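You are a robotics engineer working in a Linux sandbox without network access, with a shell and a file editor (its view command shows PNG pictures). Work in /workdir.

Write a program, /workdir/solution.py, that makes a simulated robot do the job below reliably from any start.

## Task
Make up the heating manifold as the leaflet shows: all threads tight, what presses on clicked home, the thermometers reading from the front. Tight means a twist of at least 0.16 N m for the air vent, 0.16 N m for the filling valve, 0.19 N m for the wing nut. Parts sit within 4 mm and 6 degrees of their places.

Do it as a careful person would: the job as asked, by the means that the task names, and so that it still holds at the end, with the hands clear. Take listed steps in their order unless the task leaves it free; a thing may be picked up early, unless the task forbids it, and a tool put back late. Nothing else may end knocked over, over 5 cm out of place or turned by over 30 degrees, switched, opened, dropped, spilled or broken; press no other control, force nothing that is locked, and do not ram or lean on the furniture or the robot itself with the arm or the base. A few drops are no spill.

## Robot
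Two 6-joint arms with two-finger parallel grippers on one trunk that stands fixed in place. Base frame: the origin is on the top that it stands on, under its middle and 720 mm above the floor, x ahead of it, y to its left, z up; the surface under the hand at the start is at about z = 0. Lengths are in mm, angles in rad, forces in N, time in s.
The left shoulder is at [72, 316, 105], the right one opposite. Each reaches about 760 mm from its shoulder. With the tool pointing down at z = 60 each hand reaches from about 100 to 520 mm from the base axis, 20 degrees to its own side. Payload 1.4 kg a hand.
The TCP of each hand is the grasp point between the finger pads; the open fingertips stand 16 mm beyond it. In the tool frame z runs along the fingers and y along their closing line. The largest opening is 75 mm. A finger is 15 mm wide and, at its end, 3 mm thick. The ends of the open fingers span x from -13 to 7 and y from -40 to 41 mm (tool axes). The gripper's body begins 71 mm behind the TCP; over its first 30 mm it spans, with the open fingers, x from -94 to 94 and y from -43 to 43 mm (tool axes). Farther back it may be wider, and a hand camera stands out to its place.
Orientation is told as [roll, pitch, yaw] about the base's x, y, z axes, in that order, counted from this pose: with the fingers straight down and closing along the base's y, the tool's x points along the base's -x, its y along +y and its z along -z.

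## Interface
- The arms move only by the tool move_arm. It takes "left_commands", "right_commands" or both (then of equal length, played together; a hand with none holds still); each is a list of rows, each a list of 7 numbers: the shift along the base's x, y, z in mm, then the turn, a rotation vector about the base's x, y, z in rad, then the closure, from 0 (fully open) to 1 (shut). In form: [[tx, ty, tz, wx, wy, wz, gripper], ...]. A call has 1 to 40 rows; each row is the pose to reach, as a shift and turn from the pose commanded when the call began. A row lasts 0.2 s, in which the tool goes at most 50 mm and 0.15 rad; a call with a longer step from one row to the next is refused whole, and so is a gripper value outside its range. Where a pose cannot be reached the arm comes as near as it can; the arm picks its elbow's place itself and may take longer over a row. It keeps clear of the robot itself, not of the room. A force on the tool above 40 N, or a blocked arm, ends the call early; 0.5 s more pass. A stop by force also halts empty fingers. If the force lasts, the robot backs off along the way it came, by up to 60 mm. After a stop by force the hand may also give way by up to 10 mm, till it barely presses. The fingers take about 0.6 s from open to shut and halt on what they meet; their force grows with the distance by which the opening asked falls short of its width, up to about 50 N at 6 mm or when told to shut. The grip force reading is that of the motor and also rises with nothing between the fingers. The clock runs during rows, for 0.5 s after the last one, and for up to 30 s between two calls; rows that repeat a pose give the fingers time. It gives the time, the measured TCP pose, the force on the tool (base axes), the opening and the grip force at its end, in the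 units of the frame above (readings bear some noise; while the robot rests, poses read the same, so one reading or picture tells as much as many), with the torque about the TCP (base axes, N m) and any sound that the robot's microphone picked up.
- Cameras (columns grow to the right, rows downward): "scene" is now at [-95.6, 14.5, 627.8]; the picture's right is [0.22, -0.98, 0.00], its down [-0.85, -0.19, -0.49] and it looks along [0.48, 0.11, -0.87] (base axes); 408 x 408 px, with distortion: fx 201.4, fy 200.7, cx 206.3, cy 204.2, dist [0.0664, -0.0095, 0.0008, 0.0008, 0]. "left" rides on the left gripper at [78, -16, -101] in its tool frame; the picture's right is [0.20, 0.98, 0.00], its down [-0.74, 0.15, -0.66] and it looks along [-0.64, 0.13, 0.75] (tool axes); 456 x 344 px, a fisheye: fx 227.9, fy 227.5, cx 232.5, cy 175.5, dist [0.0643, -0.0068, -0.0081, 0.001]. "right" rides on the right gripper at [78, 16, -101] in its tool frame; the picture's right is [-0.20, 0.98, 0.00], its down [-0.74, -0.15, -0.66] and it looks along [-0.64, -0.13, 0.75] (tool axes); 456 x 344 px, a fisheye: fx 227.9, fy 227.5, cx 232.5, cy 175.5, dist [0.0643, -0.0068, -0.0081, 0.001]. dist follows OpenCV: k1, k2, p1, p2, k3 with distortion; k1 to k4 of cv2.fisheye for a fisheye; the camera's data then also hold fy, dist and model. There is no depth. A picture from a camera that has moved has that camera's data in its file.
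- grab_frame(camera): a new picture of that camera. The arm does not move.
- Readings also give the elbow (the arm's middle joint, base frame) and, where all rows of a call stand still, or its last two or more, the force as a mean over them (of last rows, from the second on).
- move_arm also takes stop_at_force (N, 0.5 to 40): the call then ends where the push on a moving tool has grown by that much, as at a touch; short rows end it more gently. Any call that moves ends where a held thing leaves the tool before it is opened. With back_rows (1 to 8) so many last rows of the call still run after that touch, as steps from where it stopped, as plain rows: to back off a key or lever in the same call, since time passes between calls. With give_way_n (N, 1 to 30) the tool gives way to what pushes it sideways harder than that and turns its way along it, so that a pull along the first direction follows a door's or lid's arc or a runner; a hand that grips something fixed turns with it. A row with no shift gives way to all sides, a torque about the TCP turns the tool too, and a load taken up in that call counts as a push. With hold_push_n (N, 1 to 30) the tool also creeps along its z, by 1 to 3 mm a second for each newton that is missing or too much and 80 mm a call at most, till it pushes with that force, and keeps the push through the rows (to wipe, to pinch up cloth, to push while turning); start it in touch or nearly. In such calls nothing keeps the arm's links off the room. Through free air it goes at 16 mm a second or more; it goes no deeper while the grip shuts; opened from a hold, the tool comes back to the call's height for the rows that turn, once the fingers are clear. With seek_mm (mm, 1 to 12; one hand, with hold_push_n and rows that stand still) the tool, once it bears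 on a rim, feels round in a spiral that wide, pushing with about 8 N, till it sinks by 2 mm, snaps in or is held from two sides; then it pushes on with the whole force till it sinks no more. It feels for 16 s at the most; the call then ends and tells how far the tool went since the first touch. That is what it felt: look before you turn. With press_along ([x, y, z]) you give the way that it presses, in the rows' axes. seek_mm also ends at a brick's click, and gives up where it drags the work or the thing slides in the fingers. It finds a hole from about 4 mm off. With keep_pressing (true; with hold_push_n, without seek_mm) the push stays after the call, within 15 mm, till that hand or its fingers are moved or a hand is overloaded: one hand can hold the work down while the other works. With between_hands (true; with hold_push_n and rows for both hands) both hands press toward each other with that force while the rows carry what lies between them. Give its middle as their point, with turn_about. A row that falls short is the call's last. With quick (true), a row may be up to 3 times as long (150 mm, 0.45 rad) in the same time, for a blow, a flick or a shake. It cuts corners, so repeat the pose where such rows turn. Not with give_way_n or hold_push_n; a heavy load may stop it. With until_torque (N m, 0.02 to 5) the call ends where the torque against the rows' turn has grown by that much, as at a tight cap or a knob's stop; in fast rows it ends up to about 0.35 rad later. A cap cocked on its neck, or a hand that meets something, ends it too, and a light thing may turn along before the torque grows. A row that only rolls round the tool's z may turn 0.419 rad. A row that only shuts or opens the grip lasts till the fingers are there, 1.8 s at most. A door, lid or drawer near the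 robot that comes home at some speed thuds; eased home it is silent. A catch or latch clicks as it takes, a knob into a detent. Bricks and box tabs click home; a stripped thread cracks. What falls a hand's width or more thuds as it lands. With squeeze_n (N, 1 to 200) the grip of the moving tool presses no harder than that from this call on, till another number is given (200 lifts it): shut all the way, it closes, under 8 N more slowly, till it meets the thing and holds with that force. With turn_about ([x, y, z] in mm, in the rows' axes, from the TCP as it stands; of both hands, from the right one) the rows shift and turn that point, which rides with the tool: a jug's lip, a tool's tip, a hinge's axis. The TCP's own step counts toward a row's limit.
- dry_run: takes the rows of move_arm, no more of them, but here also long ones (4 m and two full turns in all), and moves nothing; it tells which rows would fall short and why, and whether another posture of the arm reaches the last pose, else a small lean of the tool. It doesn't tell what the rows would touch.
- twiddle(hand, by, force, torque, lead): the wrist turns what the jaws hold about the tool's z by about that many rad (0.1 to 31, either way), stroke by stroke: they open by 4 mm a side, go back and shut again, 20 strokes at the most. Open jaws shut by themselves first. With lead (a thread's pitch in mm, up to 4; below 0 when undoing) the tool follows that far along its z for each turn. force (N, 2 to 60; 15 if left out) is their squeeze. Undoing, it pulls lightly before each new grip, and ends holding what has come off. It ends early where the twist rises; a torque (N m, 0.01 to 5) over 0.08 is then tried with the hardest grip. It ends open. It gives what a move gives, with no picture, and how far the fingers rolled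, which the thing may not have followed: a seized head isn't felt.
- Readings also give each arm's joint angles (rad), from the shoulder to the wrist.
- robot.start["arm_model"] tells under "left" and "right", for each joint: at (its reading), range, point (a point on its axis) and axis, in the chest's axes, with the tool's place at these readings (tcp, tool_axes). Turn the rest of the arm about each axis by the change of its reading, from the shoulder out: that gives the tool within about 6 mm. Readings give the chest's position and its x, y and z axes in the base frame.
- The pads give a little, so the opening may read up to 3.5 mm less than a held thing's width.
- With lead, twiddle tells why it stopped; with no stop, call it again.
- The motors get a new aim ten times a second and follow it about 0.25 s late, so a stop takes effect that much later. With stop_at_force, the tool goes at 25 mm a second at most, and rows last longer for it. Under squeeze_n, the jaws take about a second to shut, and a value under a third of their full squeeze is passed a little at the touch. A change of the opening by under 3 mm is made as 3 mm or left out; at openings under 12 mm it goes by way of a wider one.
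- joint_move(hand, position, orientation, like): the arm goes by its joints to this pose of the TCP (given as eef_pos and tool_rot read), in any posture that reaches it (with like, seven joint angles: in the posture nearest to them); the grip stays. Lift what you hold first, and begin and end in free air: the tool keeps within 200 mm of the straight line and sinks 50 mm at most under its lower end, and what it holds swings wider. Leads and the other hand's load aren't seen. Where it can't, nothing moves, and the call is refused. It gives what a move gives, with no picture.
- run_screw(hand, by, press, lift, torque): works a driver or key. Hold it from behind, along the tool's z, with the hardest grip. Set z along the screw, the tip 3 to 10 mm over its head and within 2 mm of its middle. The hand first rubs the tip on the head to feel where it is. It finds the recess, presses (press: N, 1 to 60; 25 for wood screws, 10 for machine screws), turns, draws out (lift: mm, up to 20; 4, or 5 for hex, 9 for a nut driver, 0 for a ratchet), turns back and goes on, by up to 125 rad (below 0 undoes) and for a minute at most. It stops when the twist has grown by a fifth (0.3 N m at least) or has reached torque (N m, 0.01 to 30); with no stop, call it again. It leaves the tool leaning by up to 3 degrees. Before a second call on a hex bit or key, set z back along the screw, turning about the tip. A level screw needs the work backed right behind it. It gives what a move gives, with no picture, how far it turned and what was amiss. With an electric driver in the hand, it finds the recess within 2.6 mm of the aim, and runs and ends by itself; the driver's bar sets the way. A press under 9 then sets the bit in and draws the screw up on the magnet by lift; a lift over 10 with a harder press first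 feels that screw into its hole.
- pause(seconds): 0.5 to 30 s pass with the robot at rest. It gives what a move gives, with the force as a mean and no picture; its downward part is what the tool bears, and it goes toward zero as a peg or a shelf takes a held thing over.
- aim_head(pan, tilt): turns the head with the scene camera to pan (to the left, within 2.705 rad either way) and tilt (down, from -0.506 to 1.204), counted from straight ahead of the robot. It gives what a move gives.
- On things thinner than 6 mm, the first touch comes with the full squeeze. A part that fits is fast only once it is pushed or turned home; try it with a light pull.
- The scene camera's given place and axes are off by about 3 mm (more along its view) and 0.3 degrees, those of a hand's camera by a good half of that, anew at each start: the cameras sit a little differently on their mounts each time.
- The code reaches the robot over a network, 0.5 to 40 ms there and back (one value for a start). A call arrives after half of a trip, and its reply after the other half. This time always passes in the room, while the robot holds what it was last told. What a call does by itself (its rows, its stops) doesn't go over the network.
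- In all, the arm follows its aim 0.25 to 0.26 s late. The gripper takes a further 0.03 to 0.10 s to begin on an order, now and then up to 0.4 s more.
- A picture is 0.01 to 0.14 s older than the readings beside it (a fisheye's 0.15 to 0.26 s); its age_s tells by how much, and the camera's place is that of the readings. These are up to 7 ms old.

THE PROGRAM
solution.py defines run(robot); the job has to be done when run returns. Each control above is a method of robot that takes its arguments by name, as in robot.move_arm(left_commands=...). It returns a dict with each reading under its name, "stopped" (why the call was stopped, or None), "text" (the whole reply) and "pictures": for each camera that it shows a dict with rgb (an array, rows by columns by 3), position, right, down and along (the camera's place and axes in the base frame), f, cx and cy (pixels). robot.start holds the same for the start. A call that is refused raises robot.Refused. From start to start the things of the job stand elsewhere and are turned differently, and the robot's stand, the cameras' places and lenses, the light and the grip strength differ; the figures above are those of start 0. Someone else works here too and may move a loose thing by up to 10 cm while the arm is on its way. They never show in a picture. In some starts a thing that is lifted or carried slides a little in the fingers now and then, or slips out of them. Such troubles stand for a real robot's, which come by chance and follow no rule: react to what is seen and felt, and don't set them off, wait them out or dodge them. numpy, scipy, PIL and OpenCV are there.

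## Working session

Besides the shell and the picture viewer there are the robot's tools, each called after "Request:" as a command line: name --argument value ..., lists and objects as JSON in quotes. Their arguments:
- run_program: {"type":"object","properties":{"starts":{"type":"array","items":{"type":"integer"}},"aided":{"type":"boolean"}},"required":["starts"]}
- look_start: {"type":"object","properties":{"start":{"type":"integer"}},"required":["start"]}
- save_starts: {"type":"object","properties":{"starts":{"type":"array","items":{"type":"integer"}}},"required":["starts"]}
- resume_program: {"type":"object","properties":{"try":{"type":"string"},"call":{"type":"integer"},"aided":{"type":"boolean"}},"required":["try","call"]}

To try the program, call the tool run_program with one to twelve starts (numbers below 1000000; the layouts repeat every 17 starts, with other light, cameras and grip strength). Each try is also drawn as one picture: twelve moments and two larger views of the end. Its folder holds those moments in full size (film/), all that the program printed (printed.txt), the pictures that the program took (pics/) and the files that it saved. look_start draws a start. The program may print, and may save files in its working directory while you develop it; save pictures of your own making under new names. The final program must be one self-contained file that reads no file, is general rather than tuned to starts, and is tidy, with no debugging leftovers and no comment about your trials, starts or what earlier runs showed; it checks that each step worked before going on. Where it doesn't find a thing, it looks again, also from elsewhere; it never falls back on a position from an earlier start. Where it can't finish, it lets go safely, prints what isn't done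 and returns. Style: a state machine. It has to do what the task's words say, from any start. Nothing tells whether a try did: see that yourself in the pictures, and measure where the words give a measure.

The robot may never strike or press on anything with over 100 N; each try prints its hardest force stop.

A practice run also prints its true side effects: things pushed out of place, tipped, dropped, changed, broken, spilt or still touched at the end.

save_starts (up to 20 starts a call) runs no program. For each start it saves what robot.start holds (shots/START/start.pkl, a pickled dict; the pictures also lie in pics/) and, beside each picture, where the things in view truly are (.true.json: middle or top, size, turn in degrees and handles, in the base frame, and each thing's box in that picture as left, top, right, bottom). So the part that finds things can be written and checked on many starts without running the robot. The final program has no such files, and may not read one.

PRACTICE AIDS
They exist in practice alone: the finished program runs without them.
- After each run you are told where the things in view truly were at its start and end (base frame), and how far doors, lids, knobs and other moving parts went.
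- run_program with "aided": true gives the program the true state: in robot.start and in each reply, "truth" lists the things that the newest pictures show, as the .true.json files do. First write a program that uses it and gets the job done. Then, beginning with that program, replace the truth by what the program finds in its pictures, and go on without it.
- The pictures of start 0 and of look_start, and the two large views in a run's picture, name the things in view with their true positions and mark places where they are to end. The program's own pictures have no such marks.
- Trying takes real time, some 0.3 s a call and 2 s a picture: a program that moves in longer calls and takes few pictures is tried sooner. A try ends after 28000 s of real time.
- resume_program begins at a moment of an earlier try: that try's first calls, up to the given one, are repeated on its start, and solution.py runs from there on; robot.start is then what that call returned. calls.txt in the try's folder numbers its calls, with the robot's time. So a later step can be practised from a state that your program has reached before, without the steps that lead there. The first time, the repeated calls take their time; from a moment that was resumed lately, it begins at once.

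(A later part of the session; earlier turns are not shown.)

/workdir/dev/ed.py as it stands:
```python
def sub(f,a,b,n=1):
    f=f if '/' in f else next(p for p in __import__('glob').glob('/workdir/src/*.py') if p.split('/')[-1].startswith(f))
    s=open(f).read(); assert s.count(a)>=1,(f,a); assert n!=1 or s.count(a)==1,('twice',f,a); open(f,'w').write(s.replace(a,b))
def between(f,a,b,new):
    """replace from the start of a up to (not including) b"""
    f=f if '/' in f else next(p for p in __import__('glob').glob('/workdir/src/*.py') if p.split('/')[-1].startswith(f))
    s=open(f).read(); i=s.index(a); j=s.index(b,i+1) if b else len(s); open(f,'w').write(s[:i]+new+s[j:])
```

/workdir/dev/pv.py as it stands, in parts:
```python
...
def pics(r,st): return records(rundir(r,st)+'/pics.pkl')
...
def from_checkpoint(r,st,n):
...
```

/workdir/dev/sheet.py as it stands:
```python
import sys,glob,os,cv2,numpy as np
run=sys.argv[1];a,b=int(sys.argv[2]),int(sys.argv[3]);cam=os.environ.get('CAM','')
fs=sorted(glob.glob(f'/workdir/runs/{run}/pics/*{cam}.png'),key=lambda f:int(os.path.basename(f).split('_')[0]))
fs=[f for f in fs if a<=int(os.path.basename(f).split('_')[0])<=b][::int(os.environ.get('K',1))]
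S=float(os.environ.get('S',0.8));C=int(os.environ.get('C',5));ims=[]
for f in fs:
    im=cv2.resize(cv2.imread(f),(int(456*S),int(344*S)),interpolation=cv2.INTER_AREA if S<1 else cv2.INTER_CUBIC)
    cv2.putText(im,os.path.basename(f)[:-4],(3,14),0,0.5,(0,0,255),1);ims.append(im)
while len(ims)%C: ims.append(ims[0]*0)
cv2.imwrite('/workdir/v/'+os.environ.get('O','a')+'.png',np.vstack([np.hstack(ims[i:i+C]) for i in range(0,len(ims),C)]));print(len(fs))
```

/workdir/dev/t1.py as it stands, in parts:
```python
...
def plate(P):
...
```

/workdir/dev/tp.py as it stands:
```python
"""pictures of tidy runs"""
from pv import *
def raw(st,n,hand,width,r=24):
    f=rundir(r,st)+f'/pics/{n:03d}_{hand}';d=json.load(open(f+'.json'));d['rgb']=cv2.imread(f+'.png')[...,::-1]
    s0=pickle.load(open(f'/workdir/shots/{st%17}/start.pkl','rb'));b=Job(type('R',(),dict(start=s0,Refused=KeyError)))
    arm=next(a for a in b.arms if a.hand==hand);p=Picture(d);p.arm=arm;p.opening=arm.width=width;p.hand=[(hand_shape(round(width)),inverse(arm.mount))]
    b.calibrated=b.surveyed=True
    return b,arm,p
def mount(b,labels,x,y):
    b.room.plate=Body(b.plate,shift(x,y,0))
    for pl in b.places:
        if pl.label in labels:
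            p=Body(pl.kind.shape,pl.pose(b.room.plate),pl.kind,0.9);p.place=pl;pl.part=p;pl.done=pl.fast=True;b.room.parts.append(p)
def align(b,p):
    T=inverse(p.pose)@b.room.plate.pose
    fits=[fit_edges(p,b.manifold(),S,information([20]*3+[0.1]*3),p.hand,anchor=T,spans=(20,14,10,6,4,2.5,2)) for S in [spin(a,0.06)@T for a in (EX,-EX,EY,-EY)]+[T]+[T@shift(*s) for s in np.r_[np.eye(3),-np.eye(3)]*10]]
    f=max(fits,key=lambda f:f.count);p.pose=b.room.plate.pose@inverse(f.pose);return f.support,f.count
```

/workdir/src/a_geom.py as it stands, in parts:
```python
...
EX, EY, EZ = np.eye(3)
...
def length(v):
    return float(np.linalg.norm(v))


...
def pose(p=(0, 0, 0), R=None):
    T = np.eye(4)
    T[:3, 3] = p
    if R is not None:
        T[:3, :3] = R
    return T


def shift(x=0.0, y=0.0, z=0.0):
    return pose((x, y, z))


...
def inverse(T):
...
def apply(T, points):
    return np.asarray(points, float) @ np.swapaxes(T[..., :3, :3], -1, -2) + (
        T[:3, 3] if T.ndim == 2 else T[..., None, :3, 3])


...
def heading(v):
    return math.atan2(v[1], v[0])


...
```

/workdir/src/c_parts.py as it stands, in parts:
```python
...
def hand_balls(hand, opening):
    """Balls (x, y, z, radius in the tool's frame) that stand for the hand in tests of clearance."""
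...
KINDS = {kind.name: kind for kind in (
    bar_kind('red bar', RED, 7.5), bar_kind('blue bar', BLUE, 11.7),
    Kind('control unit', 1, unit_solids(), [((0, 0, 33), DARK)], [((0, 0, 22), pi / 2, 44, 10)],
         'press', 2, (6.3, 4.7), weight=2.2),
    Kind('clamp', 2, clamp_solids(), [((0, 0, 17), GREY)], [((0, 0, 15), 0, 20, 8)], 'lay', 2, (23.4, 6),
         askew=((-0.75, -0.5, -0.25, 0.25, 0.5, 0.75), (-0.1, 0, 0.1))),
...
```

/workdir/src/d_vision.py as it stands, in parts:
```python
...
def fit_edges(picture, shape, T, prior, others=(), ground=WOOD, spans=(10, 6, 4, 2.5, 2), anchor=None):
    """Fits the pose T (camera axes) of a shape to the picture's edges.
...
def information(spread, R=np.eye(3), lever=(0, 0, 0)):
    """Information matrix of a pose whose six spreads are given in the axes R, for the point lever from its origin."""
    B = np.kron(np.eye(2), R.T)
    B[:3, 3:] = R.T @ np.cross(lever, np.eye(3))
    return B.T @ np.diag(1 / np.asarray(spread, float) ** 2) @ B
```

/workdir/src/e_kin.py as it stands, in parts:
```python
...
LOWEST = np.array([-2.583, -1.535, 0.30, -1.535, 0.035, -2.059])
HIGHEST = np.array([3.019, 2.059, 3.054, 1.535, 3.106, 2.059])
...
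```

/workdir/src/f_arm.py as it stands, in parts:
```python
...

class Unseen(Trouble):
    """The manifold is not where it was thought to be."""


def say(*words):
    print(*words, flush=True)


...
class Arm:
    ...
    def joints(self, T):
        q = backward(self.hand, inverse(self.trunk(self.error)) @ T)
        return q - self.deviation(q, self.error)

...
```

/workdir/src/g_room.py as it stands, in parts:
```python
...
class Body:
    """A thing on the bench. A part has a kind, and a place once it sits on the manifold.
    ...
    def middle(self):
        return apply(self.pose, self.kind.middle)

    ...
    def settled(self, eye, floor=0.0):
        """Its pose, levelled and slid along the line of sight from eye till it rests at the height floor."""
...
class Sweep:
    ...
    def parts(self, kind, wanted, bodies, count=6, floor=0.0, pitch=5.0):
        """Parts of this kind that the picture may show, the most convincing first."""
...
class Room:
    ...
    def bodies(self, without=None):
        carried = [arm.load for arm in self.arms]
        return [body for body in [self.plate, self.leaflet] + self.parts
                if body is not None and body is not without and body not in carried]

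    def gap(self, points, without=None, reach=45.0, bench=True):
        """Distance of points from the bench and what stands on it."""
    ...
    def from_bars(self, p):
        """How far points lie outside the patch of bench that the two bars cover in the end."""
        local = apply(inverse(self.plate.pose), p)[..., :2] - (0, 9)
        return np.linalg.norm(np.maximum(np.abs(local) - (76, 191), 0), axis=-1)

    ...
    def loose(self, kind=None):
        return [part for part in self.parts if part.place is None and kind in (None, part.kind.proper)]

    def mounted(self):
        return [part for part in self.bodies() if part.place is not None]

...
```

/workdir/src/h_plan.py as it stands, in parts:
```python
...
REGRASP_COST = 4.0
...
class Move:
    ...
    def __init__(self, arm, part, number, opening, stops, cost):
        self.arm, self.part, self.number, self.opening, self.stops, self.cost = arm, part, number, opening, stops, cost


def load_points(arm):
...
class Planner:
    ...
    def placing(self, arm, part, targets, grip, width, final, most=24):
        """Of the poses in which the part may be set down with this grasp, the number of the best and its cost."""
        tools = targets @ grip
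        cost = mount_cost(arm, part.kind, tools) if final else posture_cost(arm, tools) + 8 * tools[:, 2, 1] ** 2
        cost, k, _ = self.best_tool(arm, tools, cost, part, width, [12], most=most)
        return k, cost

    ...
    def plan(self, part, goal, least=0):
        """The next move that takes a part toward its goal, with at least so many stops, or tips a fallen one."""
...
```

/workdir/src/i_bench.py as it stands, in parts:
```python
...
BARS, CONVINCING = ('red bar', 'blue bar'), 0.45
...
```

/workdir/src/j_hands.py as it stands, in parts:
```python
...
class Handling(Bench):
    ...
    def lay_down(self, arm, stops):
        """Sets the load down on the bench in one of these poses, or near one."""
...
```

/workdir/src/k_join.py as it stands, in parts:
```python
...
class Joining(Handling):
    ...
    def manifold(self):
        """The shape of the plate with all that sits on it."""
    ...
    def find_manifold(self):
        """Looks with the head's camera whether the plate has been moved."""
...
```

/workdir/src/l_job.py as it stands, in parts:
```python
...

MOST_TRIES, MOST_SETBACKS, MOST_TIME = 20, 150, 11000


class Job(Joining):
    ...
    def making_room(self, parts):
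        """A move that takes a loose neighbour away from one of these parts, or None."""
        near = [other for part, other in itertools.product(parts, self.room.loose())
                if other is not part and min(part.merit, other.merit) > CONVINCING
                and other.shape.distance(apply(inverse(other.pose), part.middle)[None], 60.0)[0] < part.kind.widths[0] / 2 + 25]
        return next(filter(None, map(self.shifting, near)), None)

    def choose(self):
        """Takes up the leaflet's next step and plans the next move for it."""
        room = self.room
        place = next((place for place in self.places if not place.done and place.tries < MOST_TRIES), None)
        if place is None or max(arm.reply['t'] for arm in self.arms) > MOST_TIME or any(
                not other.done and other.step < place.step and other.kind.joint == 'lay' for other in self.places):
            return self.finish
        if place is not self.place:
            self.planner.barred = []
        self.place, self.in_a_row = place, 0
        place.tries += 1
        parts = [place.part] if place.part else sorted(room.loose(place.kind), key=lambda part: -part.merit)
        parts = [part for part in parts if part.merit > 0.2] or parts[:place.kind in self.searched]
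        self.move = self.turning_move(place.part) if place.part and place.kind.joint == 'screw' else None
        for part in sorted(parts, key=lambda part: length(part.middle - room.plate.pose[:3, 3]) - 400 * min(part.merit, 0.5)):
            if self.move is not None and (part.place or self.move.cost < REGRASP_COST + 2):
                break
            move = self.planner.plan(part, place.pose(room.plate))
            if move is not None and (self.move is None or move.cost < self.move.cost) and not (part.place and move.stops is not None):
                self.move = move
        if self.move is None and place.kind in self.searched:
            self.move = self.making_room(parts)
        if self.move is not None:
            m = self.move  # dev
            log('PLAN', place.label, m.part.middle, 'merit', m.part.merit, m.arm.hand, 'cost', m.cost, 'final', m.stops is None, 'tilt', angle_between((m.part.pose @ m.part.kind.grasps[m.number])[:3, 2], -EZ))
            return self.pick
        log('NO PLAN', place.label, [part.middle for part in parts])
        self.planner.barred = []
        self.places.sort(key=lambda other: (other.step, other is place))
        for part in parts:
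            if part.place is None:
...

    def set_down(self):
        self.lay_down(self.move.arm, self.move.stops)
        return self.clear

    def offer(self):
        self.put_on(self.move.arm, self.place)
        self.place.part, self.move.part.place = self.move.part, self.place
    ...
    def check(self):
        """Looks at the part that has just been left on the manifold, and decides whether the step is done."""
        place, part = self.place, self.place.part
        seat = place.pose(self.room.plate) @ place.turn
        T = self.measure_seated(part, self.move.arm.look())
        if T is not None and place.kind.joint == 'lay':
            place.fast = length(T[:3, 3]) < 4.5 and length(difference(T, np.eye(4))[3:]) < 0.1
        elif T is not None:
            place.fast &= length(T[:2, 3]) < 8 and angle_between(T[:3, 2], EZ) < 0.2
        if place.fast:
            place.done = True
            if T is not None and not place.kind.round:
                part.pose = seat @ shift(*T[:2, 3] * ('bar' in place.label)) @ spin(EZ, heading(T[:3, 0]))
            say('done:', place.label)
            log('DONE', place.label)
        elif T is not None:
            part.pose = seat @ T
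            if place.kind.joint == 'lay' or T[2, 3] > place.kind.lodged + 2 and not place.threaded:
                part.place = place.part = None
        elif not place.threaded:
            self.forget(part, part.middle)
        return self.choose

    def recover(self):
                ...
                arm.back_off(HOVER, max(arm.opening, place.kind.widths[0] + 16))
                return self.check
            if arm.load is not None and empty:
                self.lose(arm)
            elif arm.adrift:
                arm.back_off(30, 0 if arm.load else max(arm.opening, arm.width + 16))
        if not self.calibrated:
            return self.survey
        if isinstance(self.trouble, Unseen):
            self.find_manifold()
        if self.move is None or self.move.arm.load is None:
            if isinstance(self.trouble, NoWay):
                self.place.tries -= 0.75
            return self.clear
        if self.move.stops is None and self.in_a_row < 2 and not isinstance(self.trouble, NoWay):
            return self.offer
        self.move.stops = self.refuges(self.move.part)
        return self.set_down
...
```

View /workdir/v/a.png

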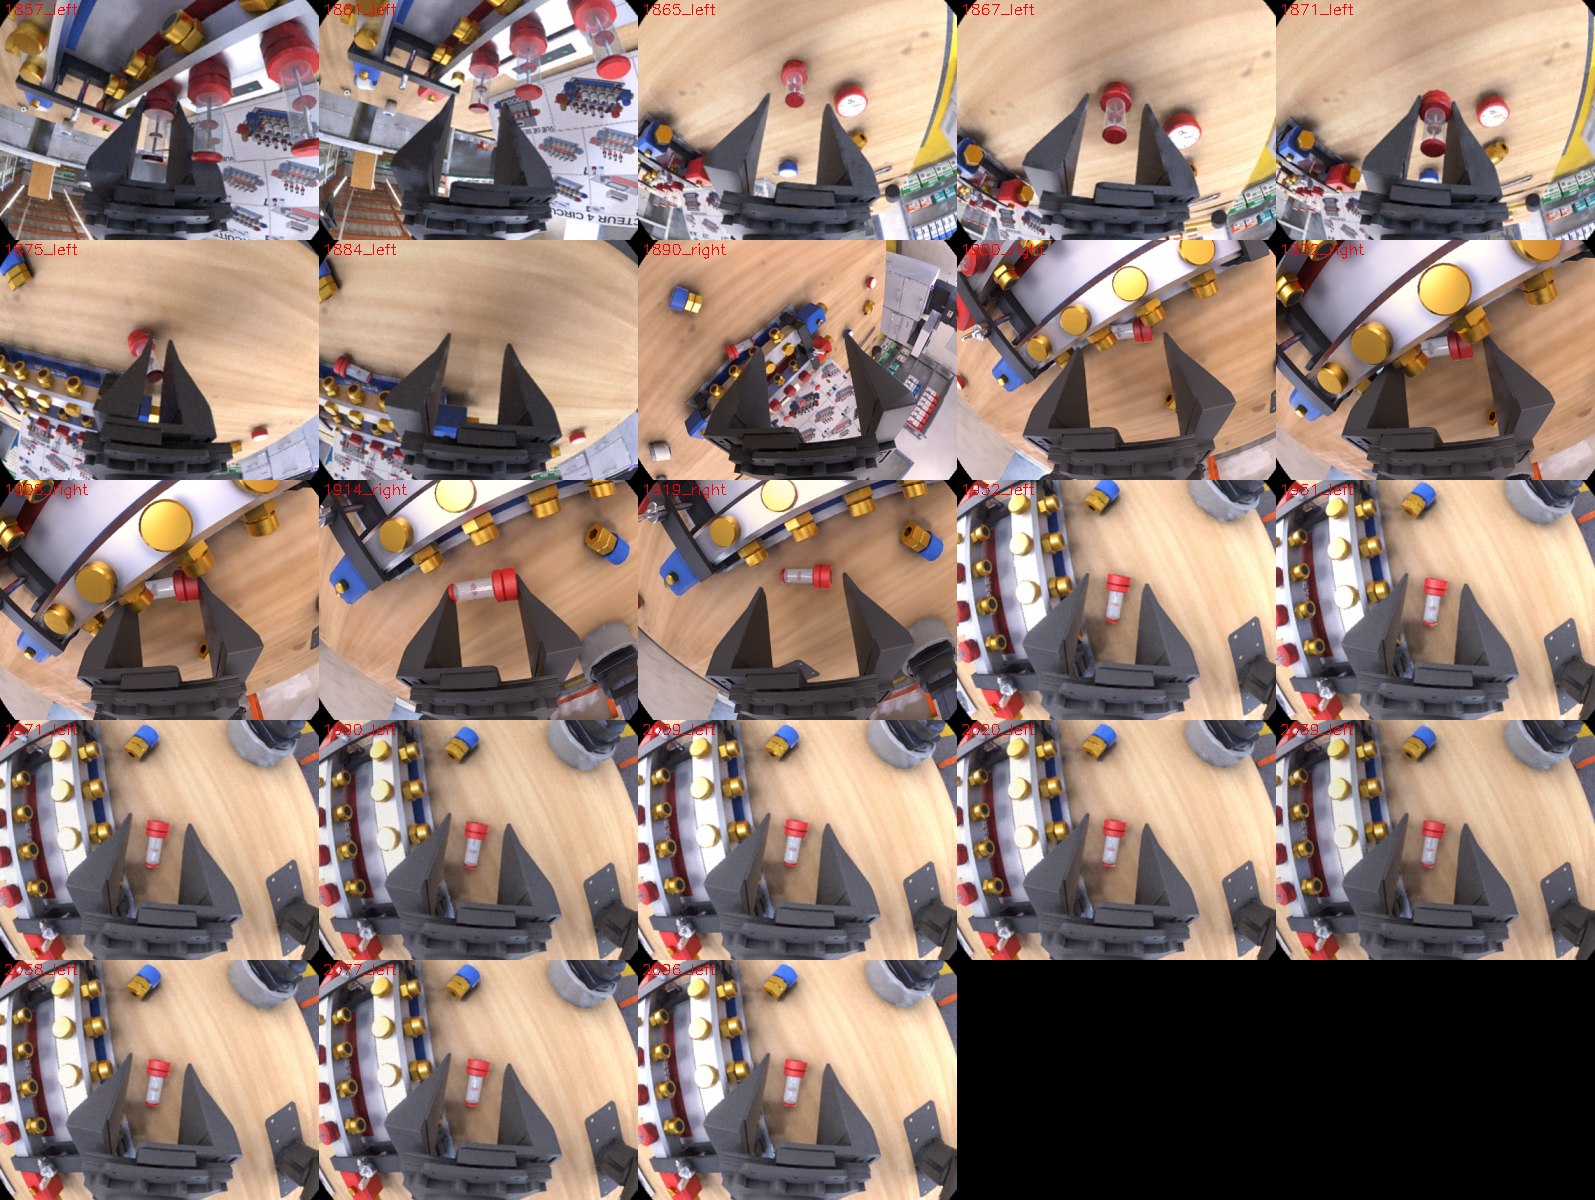

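```bash
cd /workdir; cat > dev/t171.py <<'E'
from tp import *
import glob
tr=json.load(open(glob.glob('/workdir/shots/13/pics/*scene*.true.json')[0]))
print([(t.get('name'),t.get('middle') or t.get('top')) for t in (tr if isinstance(tr,list) else tr.get('things',[])) if 'plate' in str(t.get('name'))])
labels=['control unit','red bar','blue bar','right clamp','left clamp','left wing nut','flow meter 1','flow meter 2','flow meter 3']
for n,h,w in [(1890,'right',75),(1919,'right',75),(1932,'left',48),(2211,'left',48)]:
    b,arm,p=raw(115,n,h,w,25);best=None
    for x in (370,390,410):
      for y in (-20,0,20):
        b.room.parts=[];mount(b,labels,x,y);T=inverse(p.pose)@b.room.plate.pose
        f=fit_edges(p,b.manifold(),T,information([20]*3+[0.1]*3),p.hand,anchor=T,spans=(20,14,10,6,4,2.5,2))
        if best is None or f.count>best.count: best=f
    P=p.pose@best.pose;print(n,h,'sup',round(best.support,2),best.count,'plate',P[:3,3].round(),round(heading(P[:3,0]),3))
    if h=='left':
        b.room.parts=[];mount(b,labels,0,0)
        tool=inverse(best.pose)@inverse(arm.mount);print(' tool in plate',tool.round(2))
        balls=hand_balls('left',48)
        for dz in (0,15,30,45):
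            pts=apply(shift(z=-dz)@tool,balls[:,:3]);g=b.room.gap(pts,None,80.0,bench=False)-balls[:,3];k=g.argmin()
            print('  ',dz,'gap',g[k].round(),balls[k].round(),'bench',(pts[:,2]-balls[:,3]).min().round(),balls[(pts[:,2]-balls[:,3]).argmin()].round())
        W=p.pose@inverse(arm.mount);print(' joints',arm.joints(W).round(2),arm.joints(shift(z=-38)@W).round(2),LOWEST,HIGHEST, W[:3,3].round())
E
cd dev; timeout 100 python3 t171.py 2>&1 | tail -34 | cut -c1-220; cd ..; grep -n "Barred" src/*.py | cut -c1-160; ls runs/025_start115/pics | grep png | sort -n | sed 's/.png//' | awk '{split($0,a,"_"); if(a[2]!=p) printf "\n%s: ", a[2]; printf "%s ", a[1]; p=a[2]}' | awk '$2>400 && $2<1300' | cut -c1-520
```

```text
[]
1890 right sup 0.78 600.1800187863198 plate [397. -36.   6.] -0.01
1919 right sup 0.16 64.59276010892654 plate [358.  23. -19.] -0.078
1932 left sup 0.13 85.19132777528816 plate [361. -22.  -6.] -0.01
 tool in plate [[  -0.59   -0.79   -0.18 -156.71]
 [  -0.61    0.58   -0.54   97.33]
 [   0.53   -0.21   -0.82   49.17]
 [   0.      0.      0.      1.  ]]
   0 gap -6.0 [-91. -26. -81.  18.] bench 30.0 [-3. 26. 14.  0.]
   15 gap -18.0 [-91. -26. -81.  18.] bench 15.0 [-3. 26. 14.  0.]
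   30 gap -18.0 [-91. -26. -81.  18.] bench 0.0 [-3. 26. 14.  0.]
   45 gap -18.0 [-91. -26. -81.  18.] bench -15.0 [-3. 26. 14.  0.]
 joints [0.46 0.06 2.23 0.91 0.94 1.36] [0.46 0.14 2.32 0.74 0.94 1.36] [-2.583 -1.535  0.3   -1.535  0.035 -2.059] [3.019 2.059 3.054 1.535 3.106 2.059] [214.  75.  68.]
2211 left sup 0.1 64.92624959553734 plate [366. -24.   0.] 0.008
 tool in plate [[  -0.52   -0.8    -0.29 -155.9 ]
 [  -0.61    0.59   -0.53   98.73]
 [   0.6    -0.1    -0.8    63.95]
 [   0.      0.      0.      1.  ]]
   0 gap -2.0 [-91. -26. -81.  18.] bench 48.0 [-3. 26. 14.  0.]
   15 gap -17.0 [-91. -26. -81.  18.] bench 33.0 [-3. 26. 14.  0.]
   30 gap -19.0 [-85. -45. -68.   0.] bench 18.0 [-3. 26. 14.  0.]
   45 gap -18.0 [-91. -26. -81.  18.] bench 3.0 [-3. 26. 14.  0.]
 joints [0.47 0.06 2.23 0.92 0.92 1.37] [0.47 0.15 2.31 0.75 0.92 1.38] [-2.583 -1.535  0.3   -1.535  0.035 -2.059] [3.019 2.059 3.054 1.535 3.106 2.059] [212.  72.  72.]
src/f_arm.py:27:class Barred(Trouble):
src/f_arm.py:147:                sort = Slipped if 'left the tool' in why else Barred if barred else Trouble
src/l_job.py:165:        if isinstance(self.trouble, (Barred, Unseen)) and self.move is not None:
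left: 516 518 
right: 530 532 538 543 545 552 555 559 561 566 571 577 581 583 588 594 613 615 622 627 680 684 686 694 698 703 735 737 742 748 753 755 761 765 771 801 803 818 820 826 830 836 847 856 858 914 1001 1004 1018 1024 1026 1038 1045 1047 1054 1058 1064 1069 1071 1079 1086 1089 1134 1136 1173 1175 1225 1233 1235 1241 1304 1311 1321 1323 1328 1332 1339 1345 1347 1353 1358 1360 1365 1368 1375 1383 1392 1395 1402 1409 1420 1422 1439 1458 1461 
```

```bash
cd /workdir; S=0.58 C=7 python3 dev/sheet.py 025_start115 818 1375
```

```text
48
```

View /workdir/v/a.png

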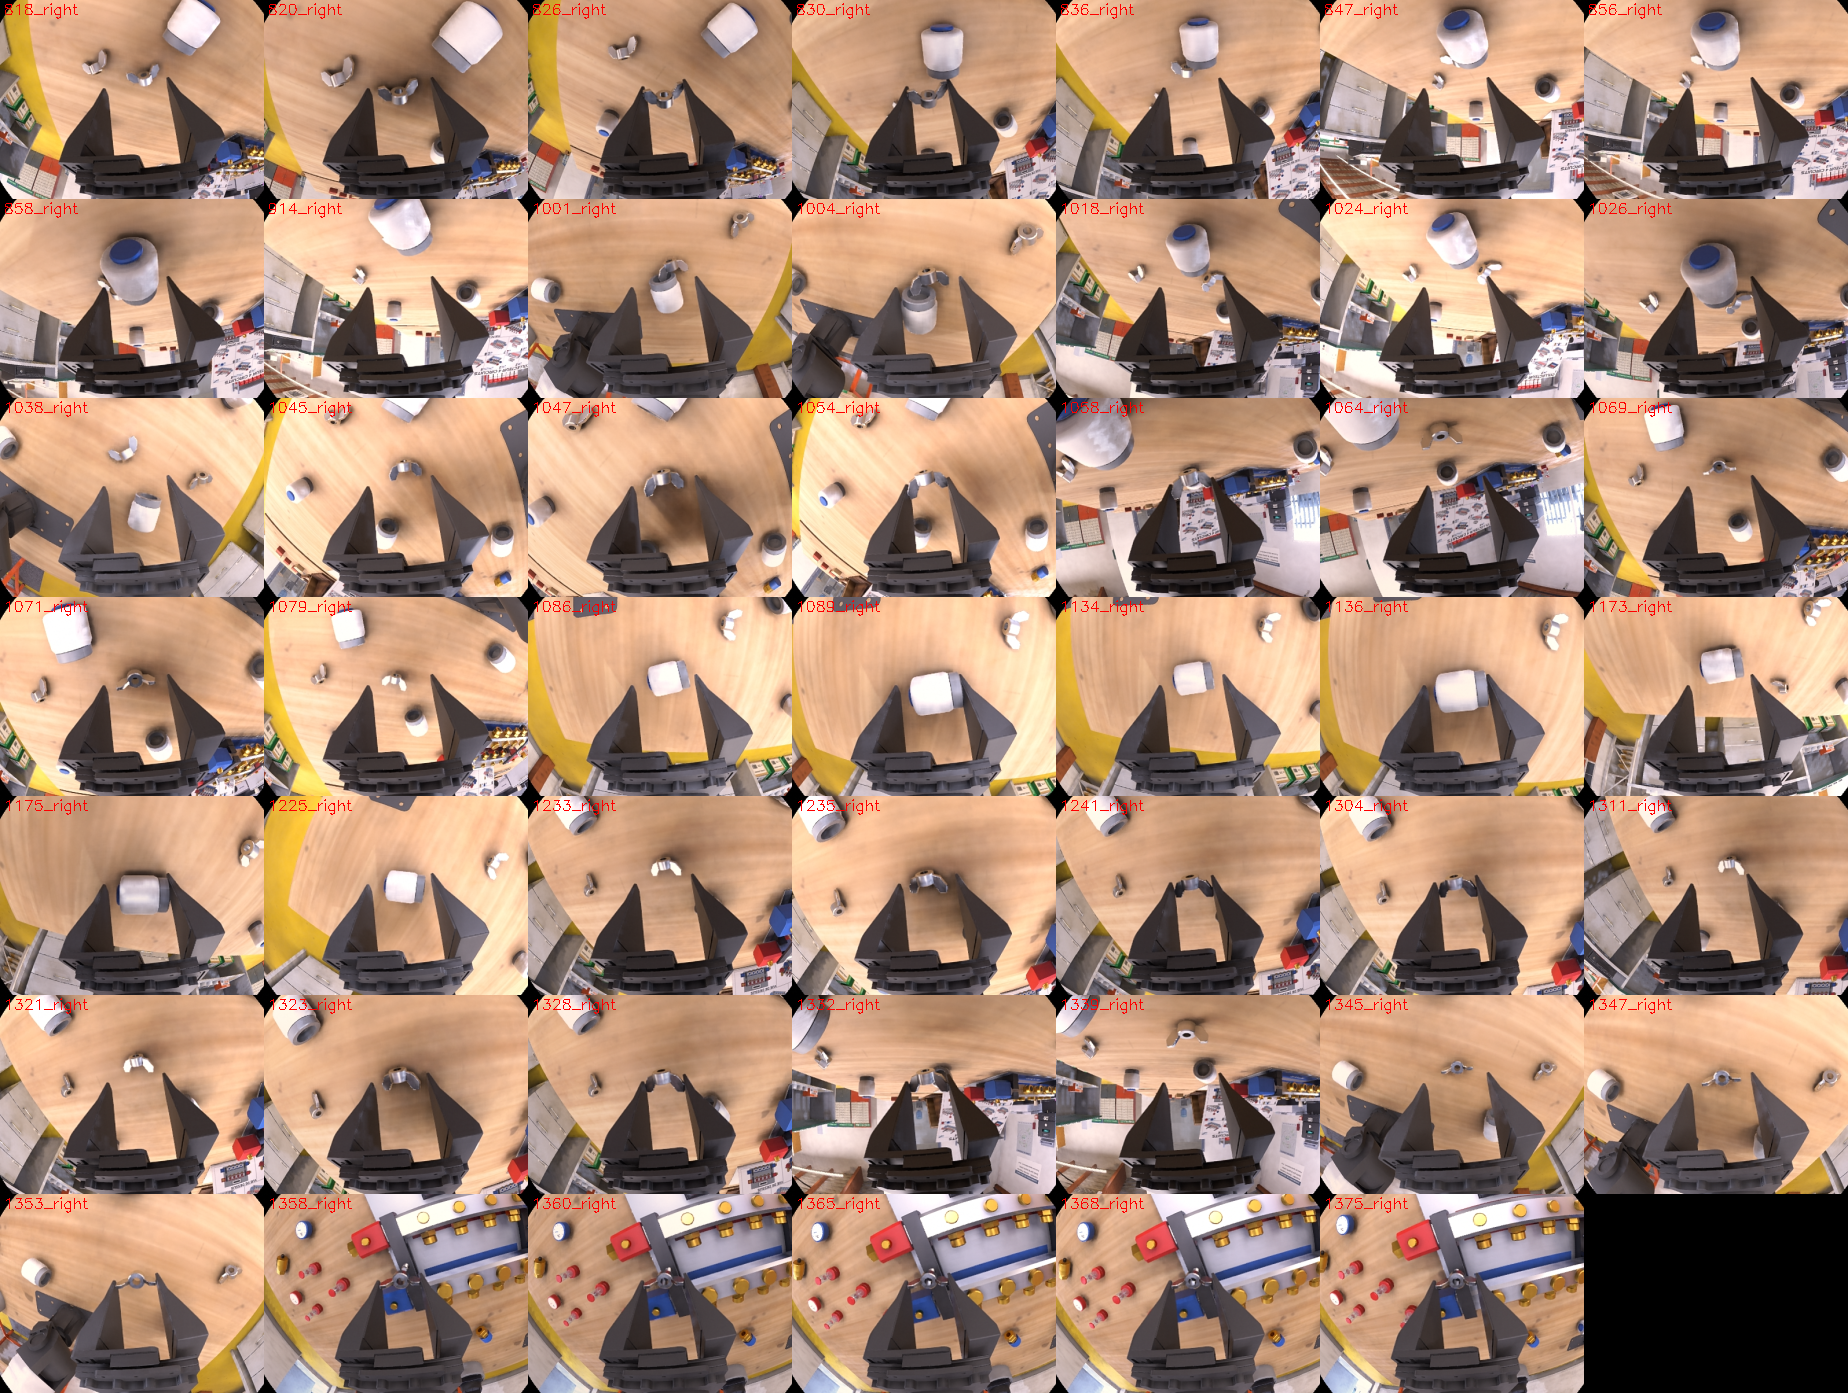

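```bash
cd /workdir; sed -n 1,36p src/k_join.py; grep -n "def from_bars" -A8 src/g_room.py;  grep -n "def loose" -A5 src/g_room.py; for s in 109 110 111 112 116 118 121 122; do echo "== $s: $(grep -c '^done' runs/025_start$s/printed.txt) done, $(grep -c 'left the tool\|slipped' runs/025_start$s/printed.txt) slips, $(grep -c 'passed its limit' runs/025_start$s/printed.txt) force stops, $(tail -1 runs/025_start$s/calls.txt)"; done; grep -c 'left the tool\|slipped' runs/025_start{115,130}/printed.txt
```

```text
# -------------------------------------------------------------------------------------- joining parts

STROKE = np.array([spin(EZ, -0.1 * k) for k in range(45)])
STRAINED, TIGHT = 0.36, 0.6
SPOTS = np.array(list(itertools.product(np.arange(-4, 4.1, 0.4), repeat=2)))


def upright(T):
    return shift(*T[:3, 3]) @ spin(EZ, heading(T[:3, 0]))


class Joining(Handling):
    """Fitting parts to the manifold."""

    def __init__(self, robot):
        super().__init__(robot)
        self.built = None, None

    def manifold(self):
        """The shape of the plate with all that sits on it."""
        plate, mounted = self.room.plate, self.room.mounted()
        key = [part.pose.tobytes() for part in mounted]
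        if key != self.built[0]:
            self.built = key, Shape([solid for body in [plate] + mounted
                                     for solid in moved(body.shape.solids, inverse(plate.pose) @ body.pose)], 4)
        return self.built[1]

    def shift_manifold(self, T):
        """Takes note that the plate lies at T."""
        step = shift(z=-T[2, 3]) @ upright(T) @ inverse(self.room.plate.pose)
        log('   SHIFT', difference(step @ self.room.plate.pose, self.room.plate.pose))
        for body in [self.room.plate] + self.room.mounted():
            body.pose = step @ body.pose

288:    def from_bars(self, p):
289-        """How far points lie outside the patch of bench that the two bars cover in the end."""
290-        local = apply(inverse(self.plate.pose), p)[..., :2] - (0, 9)
291-        return np.linalg.norm(np.maximum(np.abs(local) - (76, 191), 0), axis=-1)
292-
293-    def floor(self, p):
294-        return PLATE_TOP * (self.plate.shape.distance(apply(inverse(self.plate.pose), p * (1, 1, 0))[None])[0] < 0.5)
295-
296-    def afloat(self, part):
300:    def loose(self, kind=None):
301-        return [part for part in self.parts if part.place is None and kind in (None, part.kind.proper)]
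302-
303-    def mounted(self):
304-        return [part for part in self.bodies() if part.place is not None]
305-
== 109: 19 done, 0 slips, 0 force stops, 2642 3895.4 s move_arm
== 110: 19 done, 0 slips, 0 force stops, 2364 3640.3 s move_arm
== 111: 19 done, 2 slips, 0 force stops, 2289 3416.3 s move_arm
== 112: 19 done, 4 slips, 0 force stops, 2286 3538.9 s move_arm
== 116: 19 done, 4 slips, 0 force stops, 2810 4162.8 s move_arm
== 118: 19 done, 0 slips, 0 force stops, 2233 3714.9 s move_arm
== 121: 19 done, 2 slips, 0 force stops, 2544 4065.5 s move_arm
== 122: 19 done, 1 slips, 0 force stops, 2159 3312.6 s move_arm
runs/025_start115/printed.txt:5
runs/025_start130/printed.txt:2
```

```bash
cd /workdir; cat > /tmp/e.py <<'E'
from ed import *
sub('f','''class Unseen(Trouble):''','''class Struck(Barred):
    """The empty hand has met something that is not where it was thought to be."""


class Unseen(Trouble):''')
sub('f',"else Barred if barred else Trouble\n","else Barred if barred else Trouble if self.load else Struck\n")
sub('h','''self.stops, self.cost = arm, part, number, opening, stops, cost
''','''self.stops, self.cost = arm, part, number, opening, stops, cost
        self.origin = part.middle
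''')
sub('l','''        return next(filter(None, map(self.shifting, near)), None)
''','''        return next(filter(None, map(self.shifting, near)), None)

    def making_way(self, parts):
        """A move that opens a way for one of these parts, by shifting another from near it or between the arms."""
        part = next((part for part in parts if part.place is None and part.merit > CONVINCING), None)
        others = [other for other in self.room.loose() if part and other is not part and other.merit > CONVINCING]
        others.sort(key=lambda other: min(length(other.middle - p) for p in (part.middle, BETWEEN_ARMS)))

        def cost_with(other, T):
            pose, other.pose = other.pose, T
            move = self.planner.plan(part, self.place.pose(self.room.plate))
            other.pose = pose
            return np.inf if move is None else move.cost

        def whole_cost(move):
            return move.cost + min(cost_with(move.part, move.stops[len(move.stops) // 2]), 15 * REGRASP_COST)

        blocking = [other for other in others[:8] if cost_with(other, shift(z=-1000)) < np.inf]
        return min(filter(None, map(self.shifting, blocking)), key=whole_cost, default=None)
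''')
sub('l',"self.move = self.making_room(parts)\n","self.move = self.making_room(parts) or self.making_way(parts)\n")
sub('l',"MOST_TRIES, MOST_SETBACKS, MOST_TIME = 20, 150, 11000\n","MOST_TRIES, MOST_SETBACKS, MOST_TIME = 20, 150, 11000\nBETWEEN_ARMS = 280 * EX\n")
sub('l','''    def set_down(self):
        self.lay_down(self.move.arm, self.move.stops)
''','''    def set_down(self):
        """Leaves the load on the bench. If it was fetched from under the bars, that may have moved the manifold."""
        self.lay_down(self.move.arm, self.move.stops)
        if self.room.mounted() and self.room.from_bars(self.move.origin) < 25:
            self.find_manifold()
''')
sub('l','''            say('done:', place.label)
''','''            for other in self.places:
                other.tries *= other.step != place.step
            say('done:', place.label)
''')
sub('l',"        if isinstance(self.trouble, Unseen):\n","        if isinstance(self.trouble, (Unseen, Struck)):\n")
sub('l','''        """Looks at the part that has just been left on the manifold, and decides whether the step is done."""
''','''        """Looks at the part that has just been left on the manifold, and decides whether its place is done.

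        If so, the other places of the same step get their tries anew.
        """
''')
E
PYTHONPATH=dev python3 /tmp/e.py; grep -n "\.tries" src/*.py | cut -c1-150
cat > dev/t172.py <<'E'
from pv import *
import time
for seed in range(5):
    b=from_checkpoint(23,96,280);room=b.room;k=KINDS['control unit'];pl=b.place=b.places[0];R=np.random.default_rng(seed)
    if not room.loose(k):
        rec=[r for r in pics(23,96) if any(n=='control unit' for n,*_ in r['state']['parts'])][8] if seed==0 else rec
        T=next(T for n,T,*_ in rec['state']['parts'] if n=='control unit');room.parts.append(Body(k.shape,T,k,0.9))
    D=shift(*R.normal(0,6,2))
    for p in room.bodies(): p.pose=D@shift(*R.normal(0,2,2))@p.pose
    part=room.loose(k)[0];out=[];t=time.time()
    for i in range(8):
        m=b.planner.plan(part,pl.pose(room.plate))
        if m: out.append(('PLAN',round(float(m.cost),1)));break
        a=b.making_room([part]);m=a or b.making_way([part])
        if m is None: out.append('none');break
        kk,_=b.planner.placing(m.arm,m.part,m.stops,m.part.kind.grasps[m.part.kind.gripped[m.number]],m.part.kind.widths[m.number],False,60)
        m.part.pose=m.stops[kk or 0];m.part.stays.append(m.part.pose);m.part.pose=m.part.settled(m.part.middle+EZ);out.append(('room' if a else 'way',m.part.kind.name,m.origin.round()[:2].tolist(),m.part.middle.round()[:2].tolist(),round(float(m.cost),1)))
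    print(seed,out,round(time.time()-t,1))
E
cd dev; timeout 200 python3 t172.py 2>&1 | tail -12 | cut -c1-500
```

```text
src/g_room.py:53:        self.fast, self.done, self.tries, self.turned = False, False, 0, 0.0
src/k_join.py:168:            arm.bear_down(arm.held[:3, 3], min(27 + place.tries, 35))
src/k_join.py:172:            place.tries += 1
src/k_join.py:298:        place.tries -= 0.9 * (first + 0.8 < place.turned < 50)
src/l_job.py:84:        place = next((place for place in self.places if not place.done and place.tries < MOST_TRIES), None)
src/l_job.py:91:        place.tries += 1
src/l_job.py:118:        self.place.tries += 2 * (not self.room.loose(self.place.kind))
src/l_job.py:179:                other.tries *= other.step != place.step
src/l_job.py:217:                self.place.tries -= 0.75
0 [('PLAN', 12.2)] 0.2
1 [('PLAN', 11.0)] 0.1
2 [('room', 'blue thermometer', [507.0, 139.0], [455.0, 125.0], 5.0), ('way', 'flow meter', [128.0, 96.0], [155.0, -475.0], 5.6), ('PLAN', 7.8)] 4.8
3 [('PLAN', 14.4)] 0.1
4 [('way', 'flow meter', [123.0, 98.0], [155.0, -475.0], 5.6), ('PLAN', 8.1)] 4.6
```

```bash
cd /workdir; python3 dev/tidy.py && python3 dev/lint.py solution.py && cp solution.py bak/tidy_r026.py && cp -r src bak/src_r026 && diff bak/tidy_r025.py solution.py | cut -c1-130; python3 -c "import solution; print('imports')"
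```

```text
attrs never read set()
attrs never set set()
long lines 0 max 120 lines 3054
907a908,911
> class Struck(Barred):
>     """The empty hand has met something that is not where it was thought to be."""
> 
> 
1026c1030
<                 sort = Slipped if 'left the tool' in why else Barred if barred else Trouble
---
>                 sort = Slipped if 'left the tool' in why else Barred if barred else Trouble if self.load else Struck
1649a1654
>         self.origin = part.middle
2807a2813
> BETWEEN_ARMS = 280 * EX
2862a2869,2886
>     def making_way(self, parts):
>         """A move that opens a way for one of these parts, by shifting another from near it or between the arms."""
>         part = next((part for part in parts if part.place is None and part.merit > CONVINCING), None)
>         others = [other for other in self.room.loose() if part and other is not part and other.merit > CONVINCING]
>         others.sort(key=lambda other: min(length(other.middle - p) for p in (part.middle, BETWEEN_ARMS)))
> 
>         def cost_with(other, T):
>             pose, other.pose = other.pose, T
>             move = self.planner.plan(part, self.place.pose(self.room.plate))
>             other.pose = pose
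>             return np.inf if move is None else move.cost
> 
>         def whole_cost(move):
>             return move.cost + min(cost_with(move.part, move.stops[len(move.stops) // 2]), 15 * REGRASP_COST)
> 
>         blocking = [other for other in others[:8] if cost_with(other, shift(z=-1000)) < np.inf]
>         return min(filter(None, map(self.shifting, blocking)), key=whole_cost, default=None)
> 
2886c2910
<             self.move = self.making_room(parts)
---
>             self.move = self.making_room(parts) or self.making_way(parts)
2914a2939
>         """Leaves the load on the bench. If it was fetched from under the bars, that may have moved the manifold."""
2915a2941,2942
>         if self.room.mounted() and self.room.from_bars(self.move.origin) < 25:
>             self.find_manifold()
2941c2968,2971
<         """Looks at the part that has just been left on the manifold, and decides whether the step is done."""
---
>         """Looks at the part that has just been left on the manifold, and decides whether its place is done.
> 
>         If so, the other places of the same step get their tries anew.
>         """
2952a2983,2984
>             for other in self.places:
>                 other.tries *= other.step != place.step
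2985c3017
<         if isinstance(self.trouble, Unseen):
---
>         if isinstance(self.trouble, (Unseen, Struck)):
imports
```

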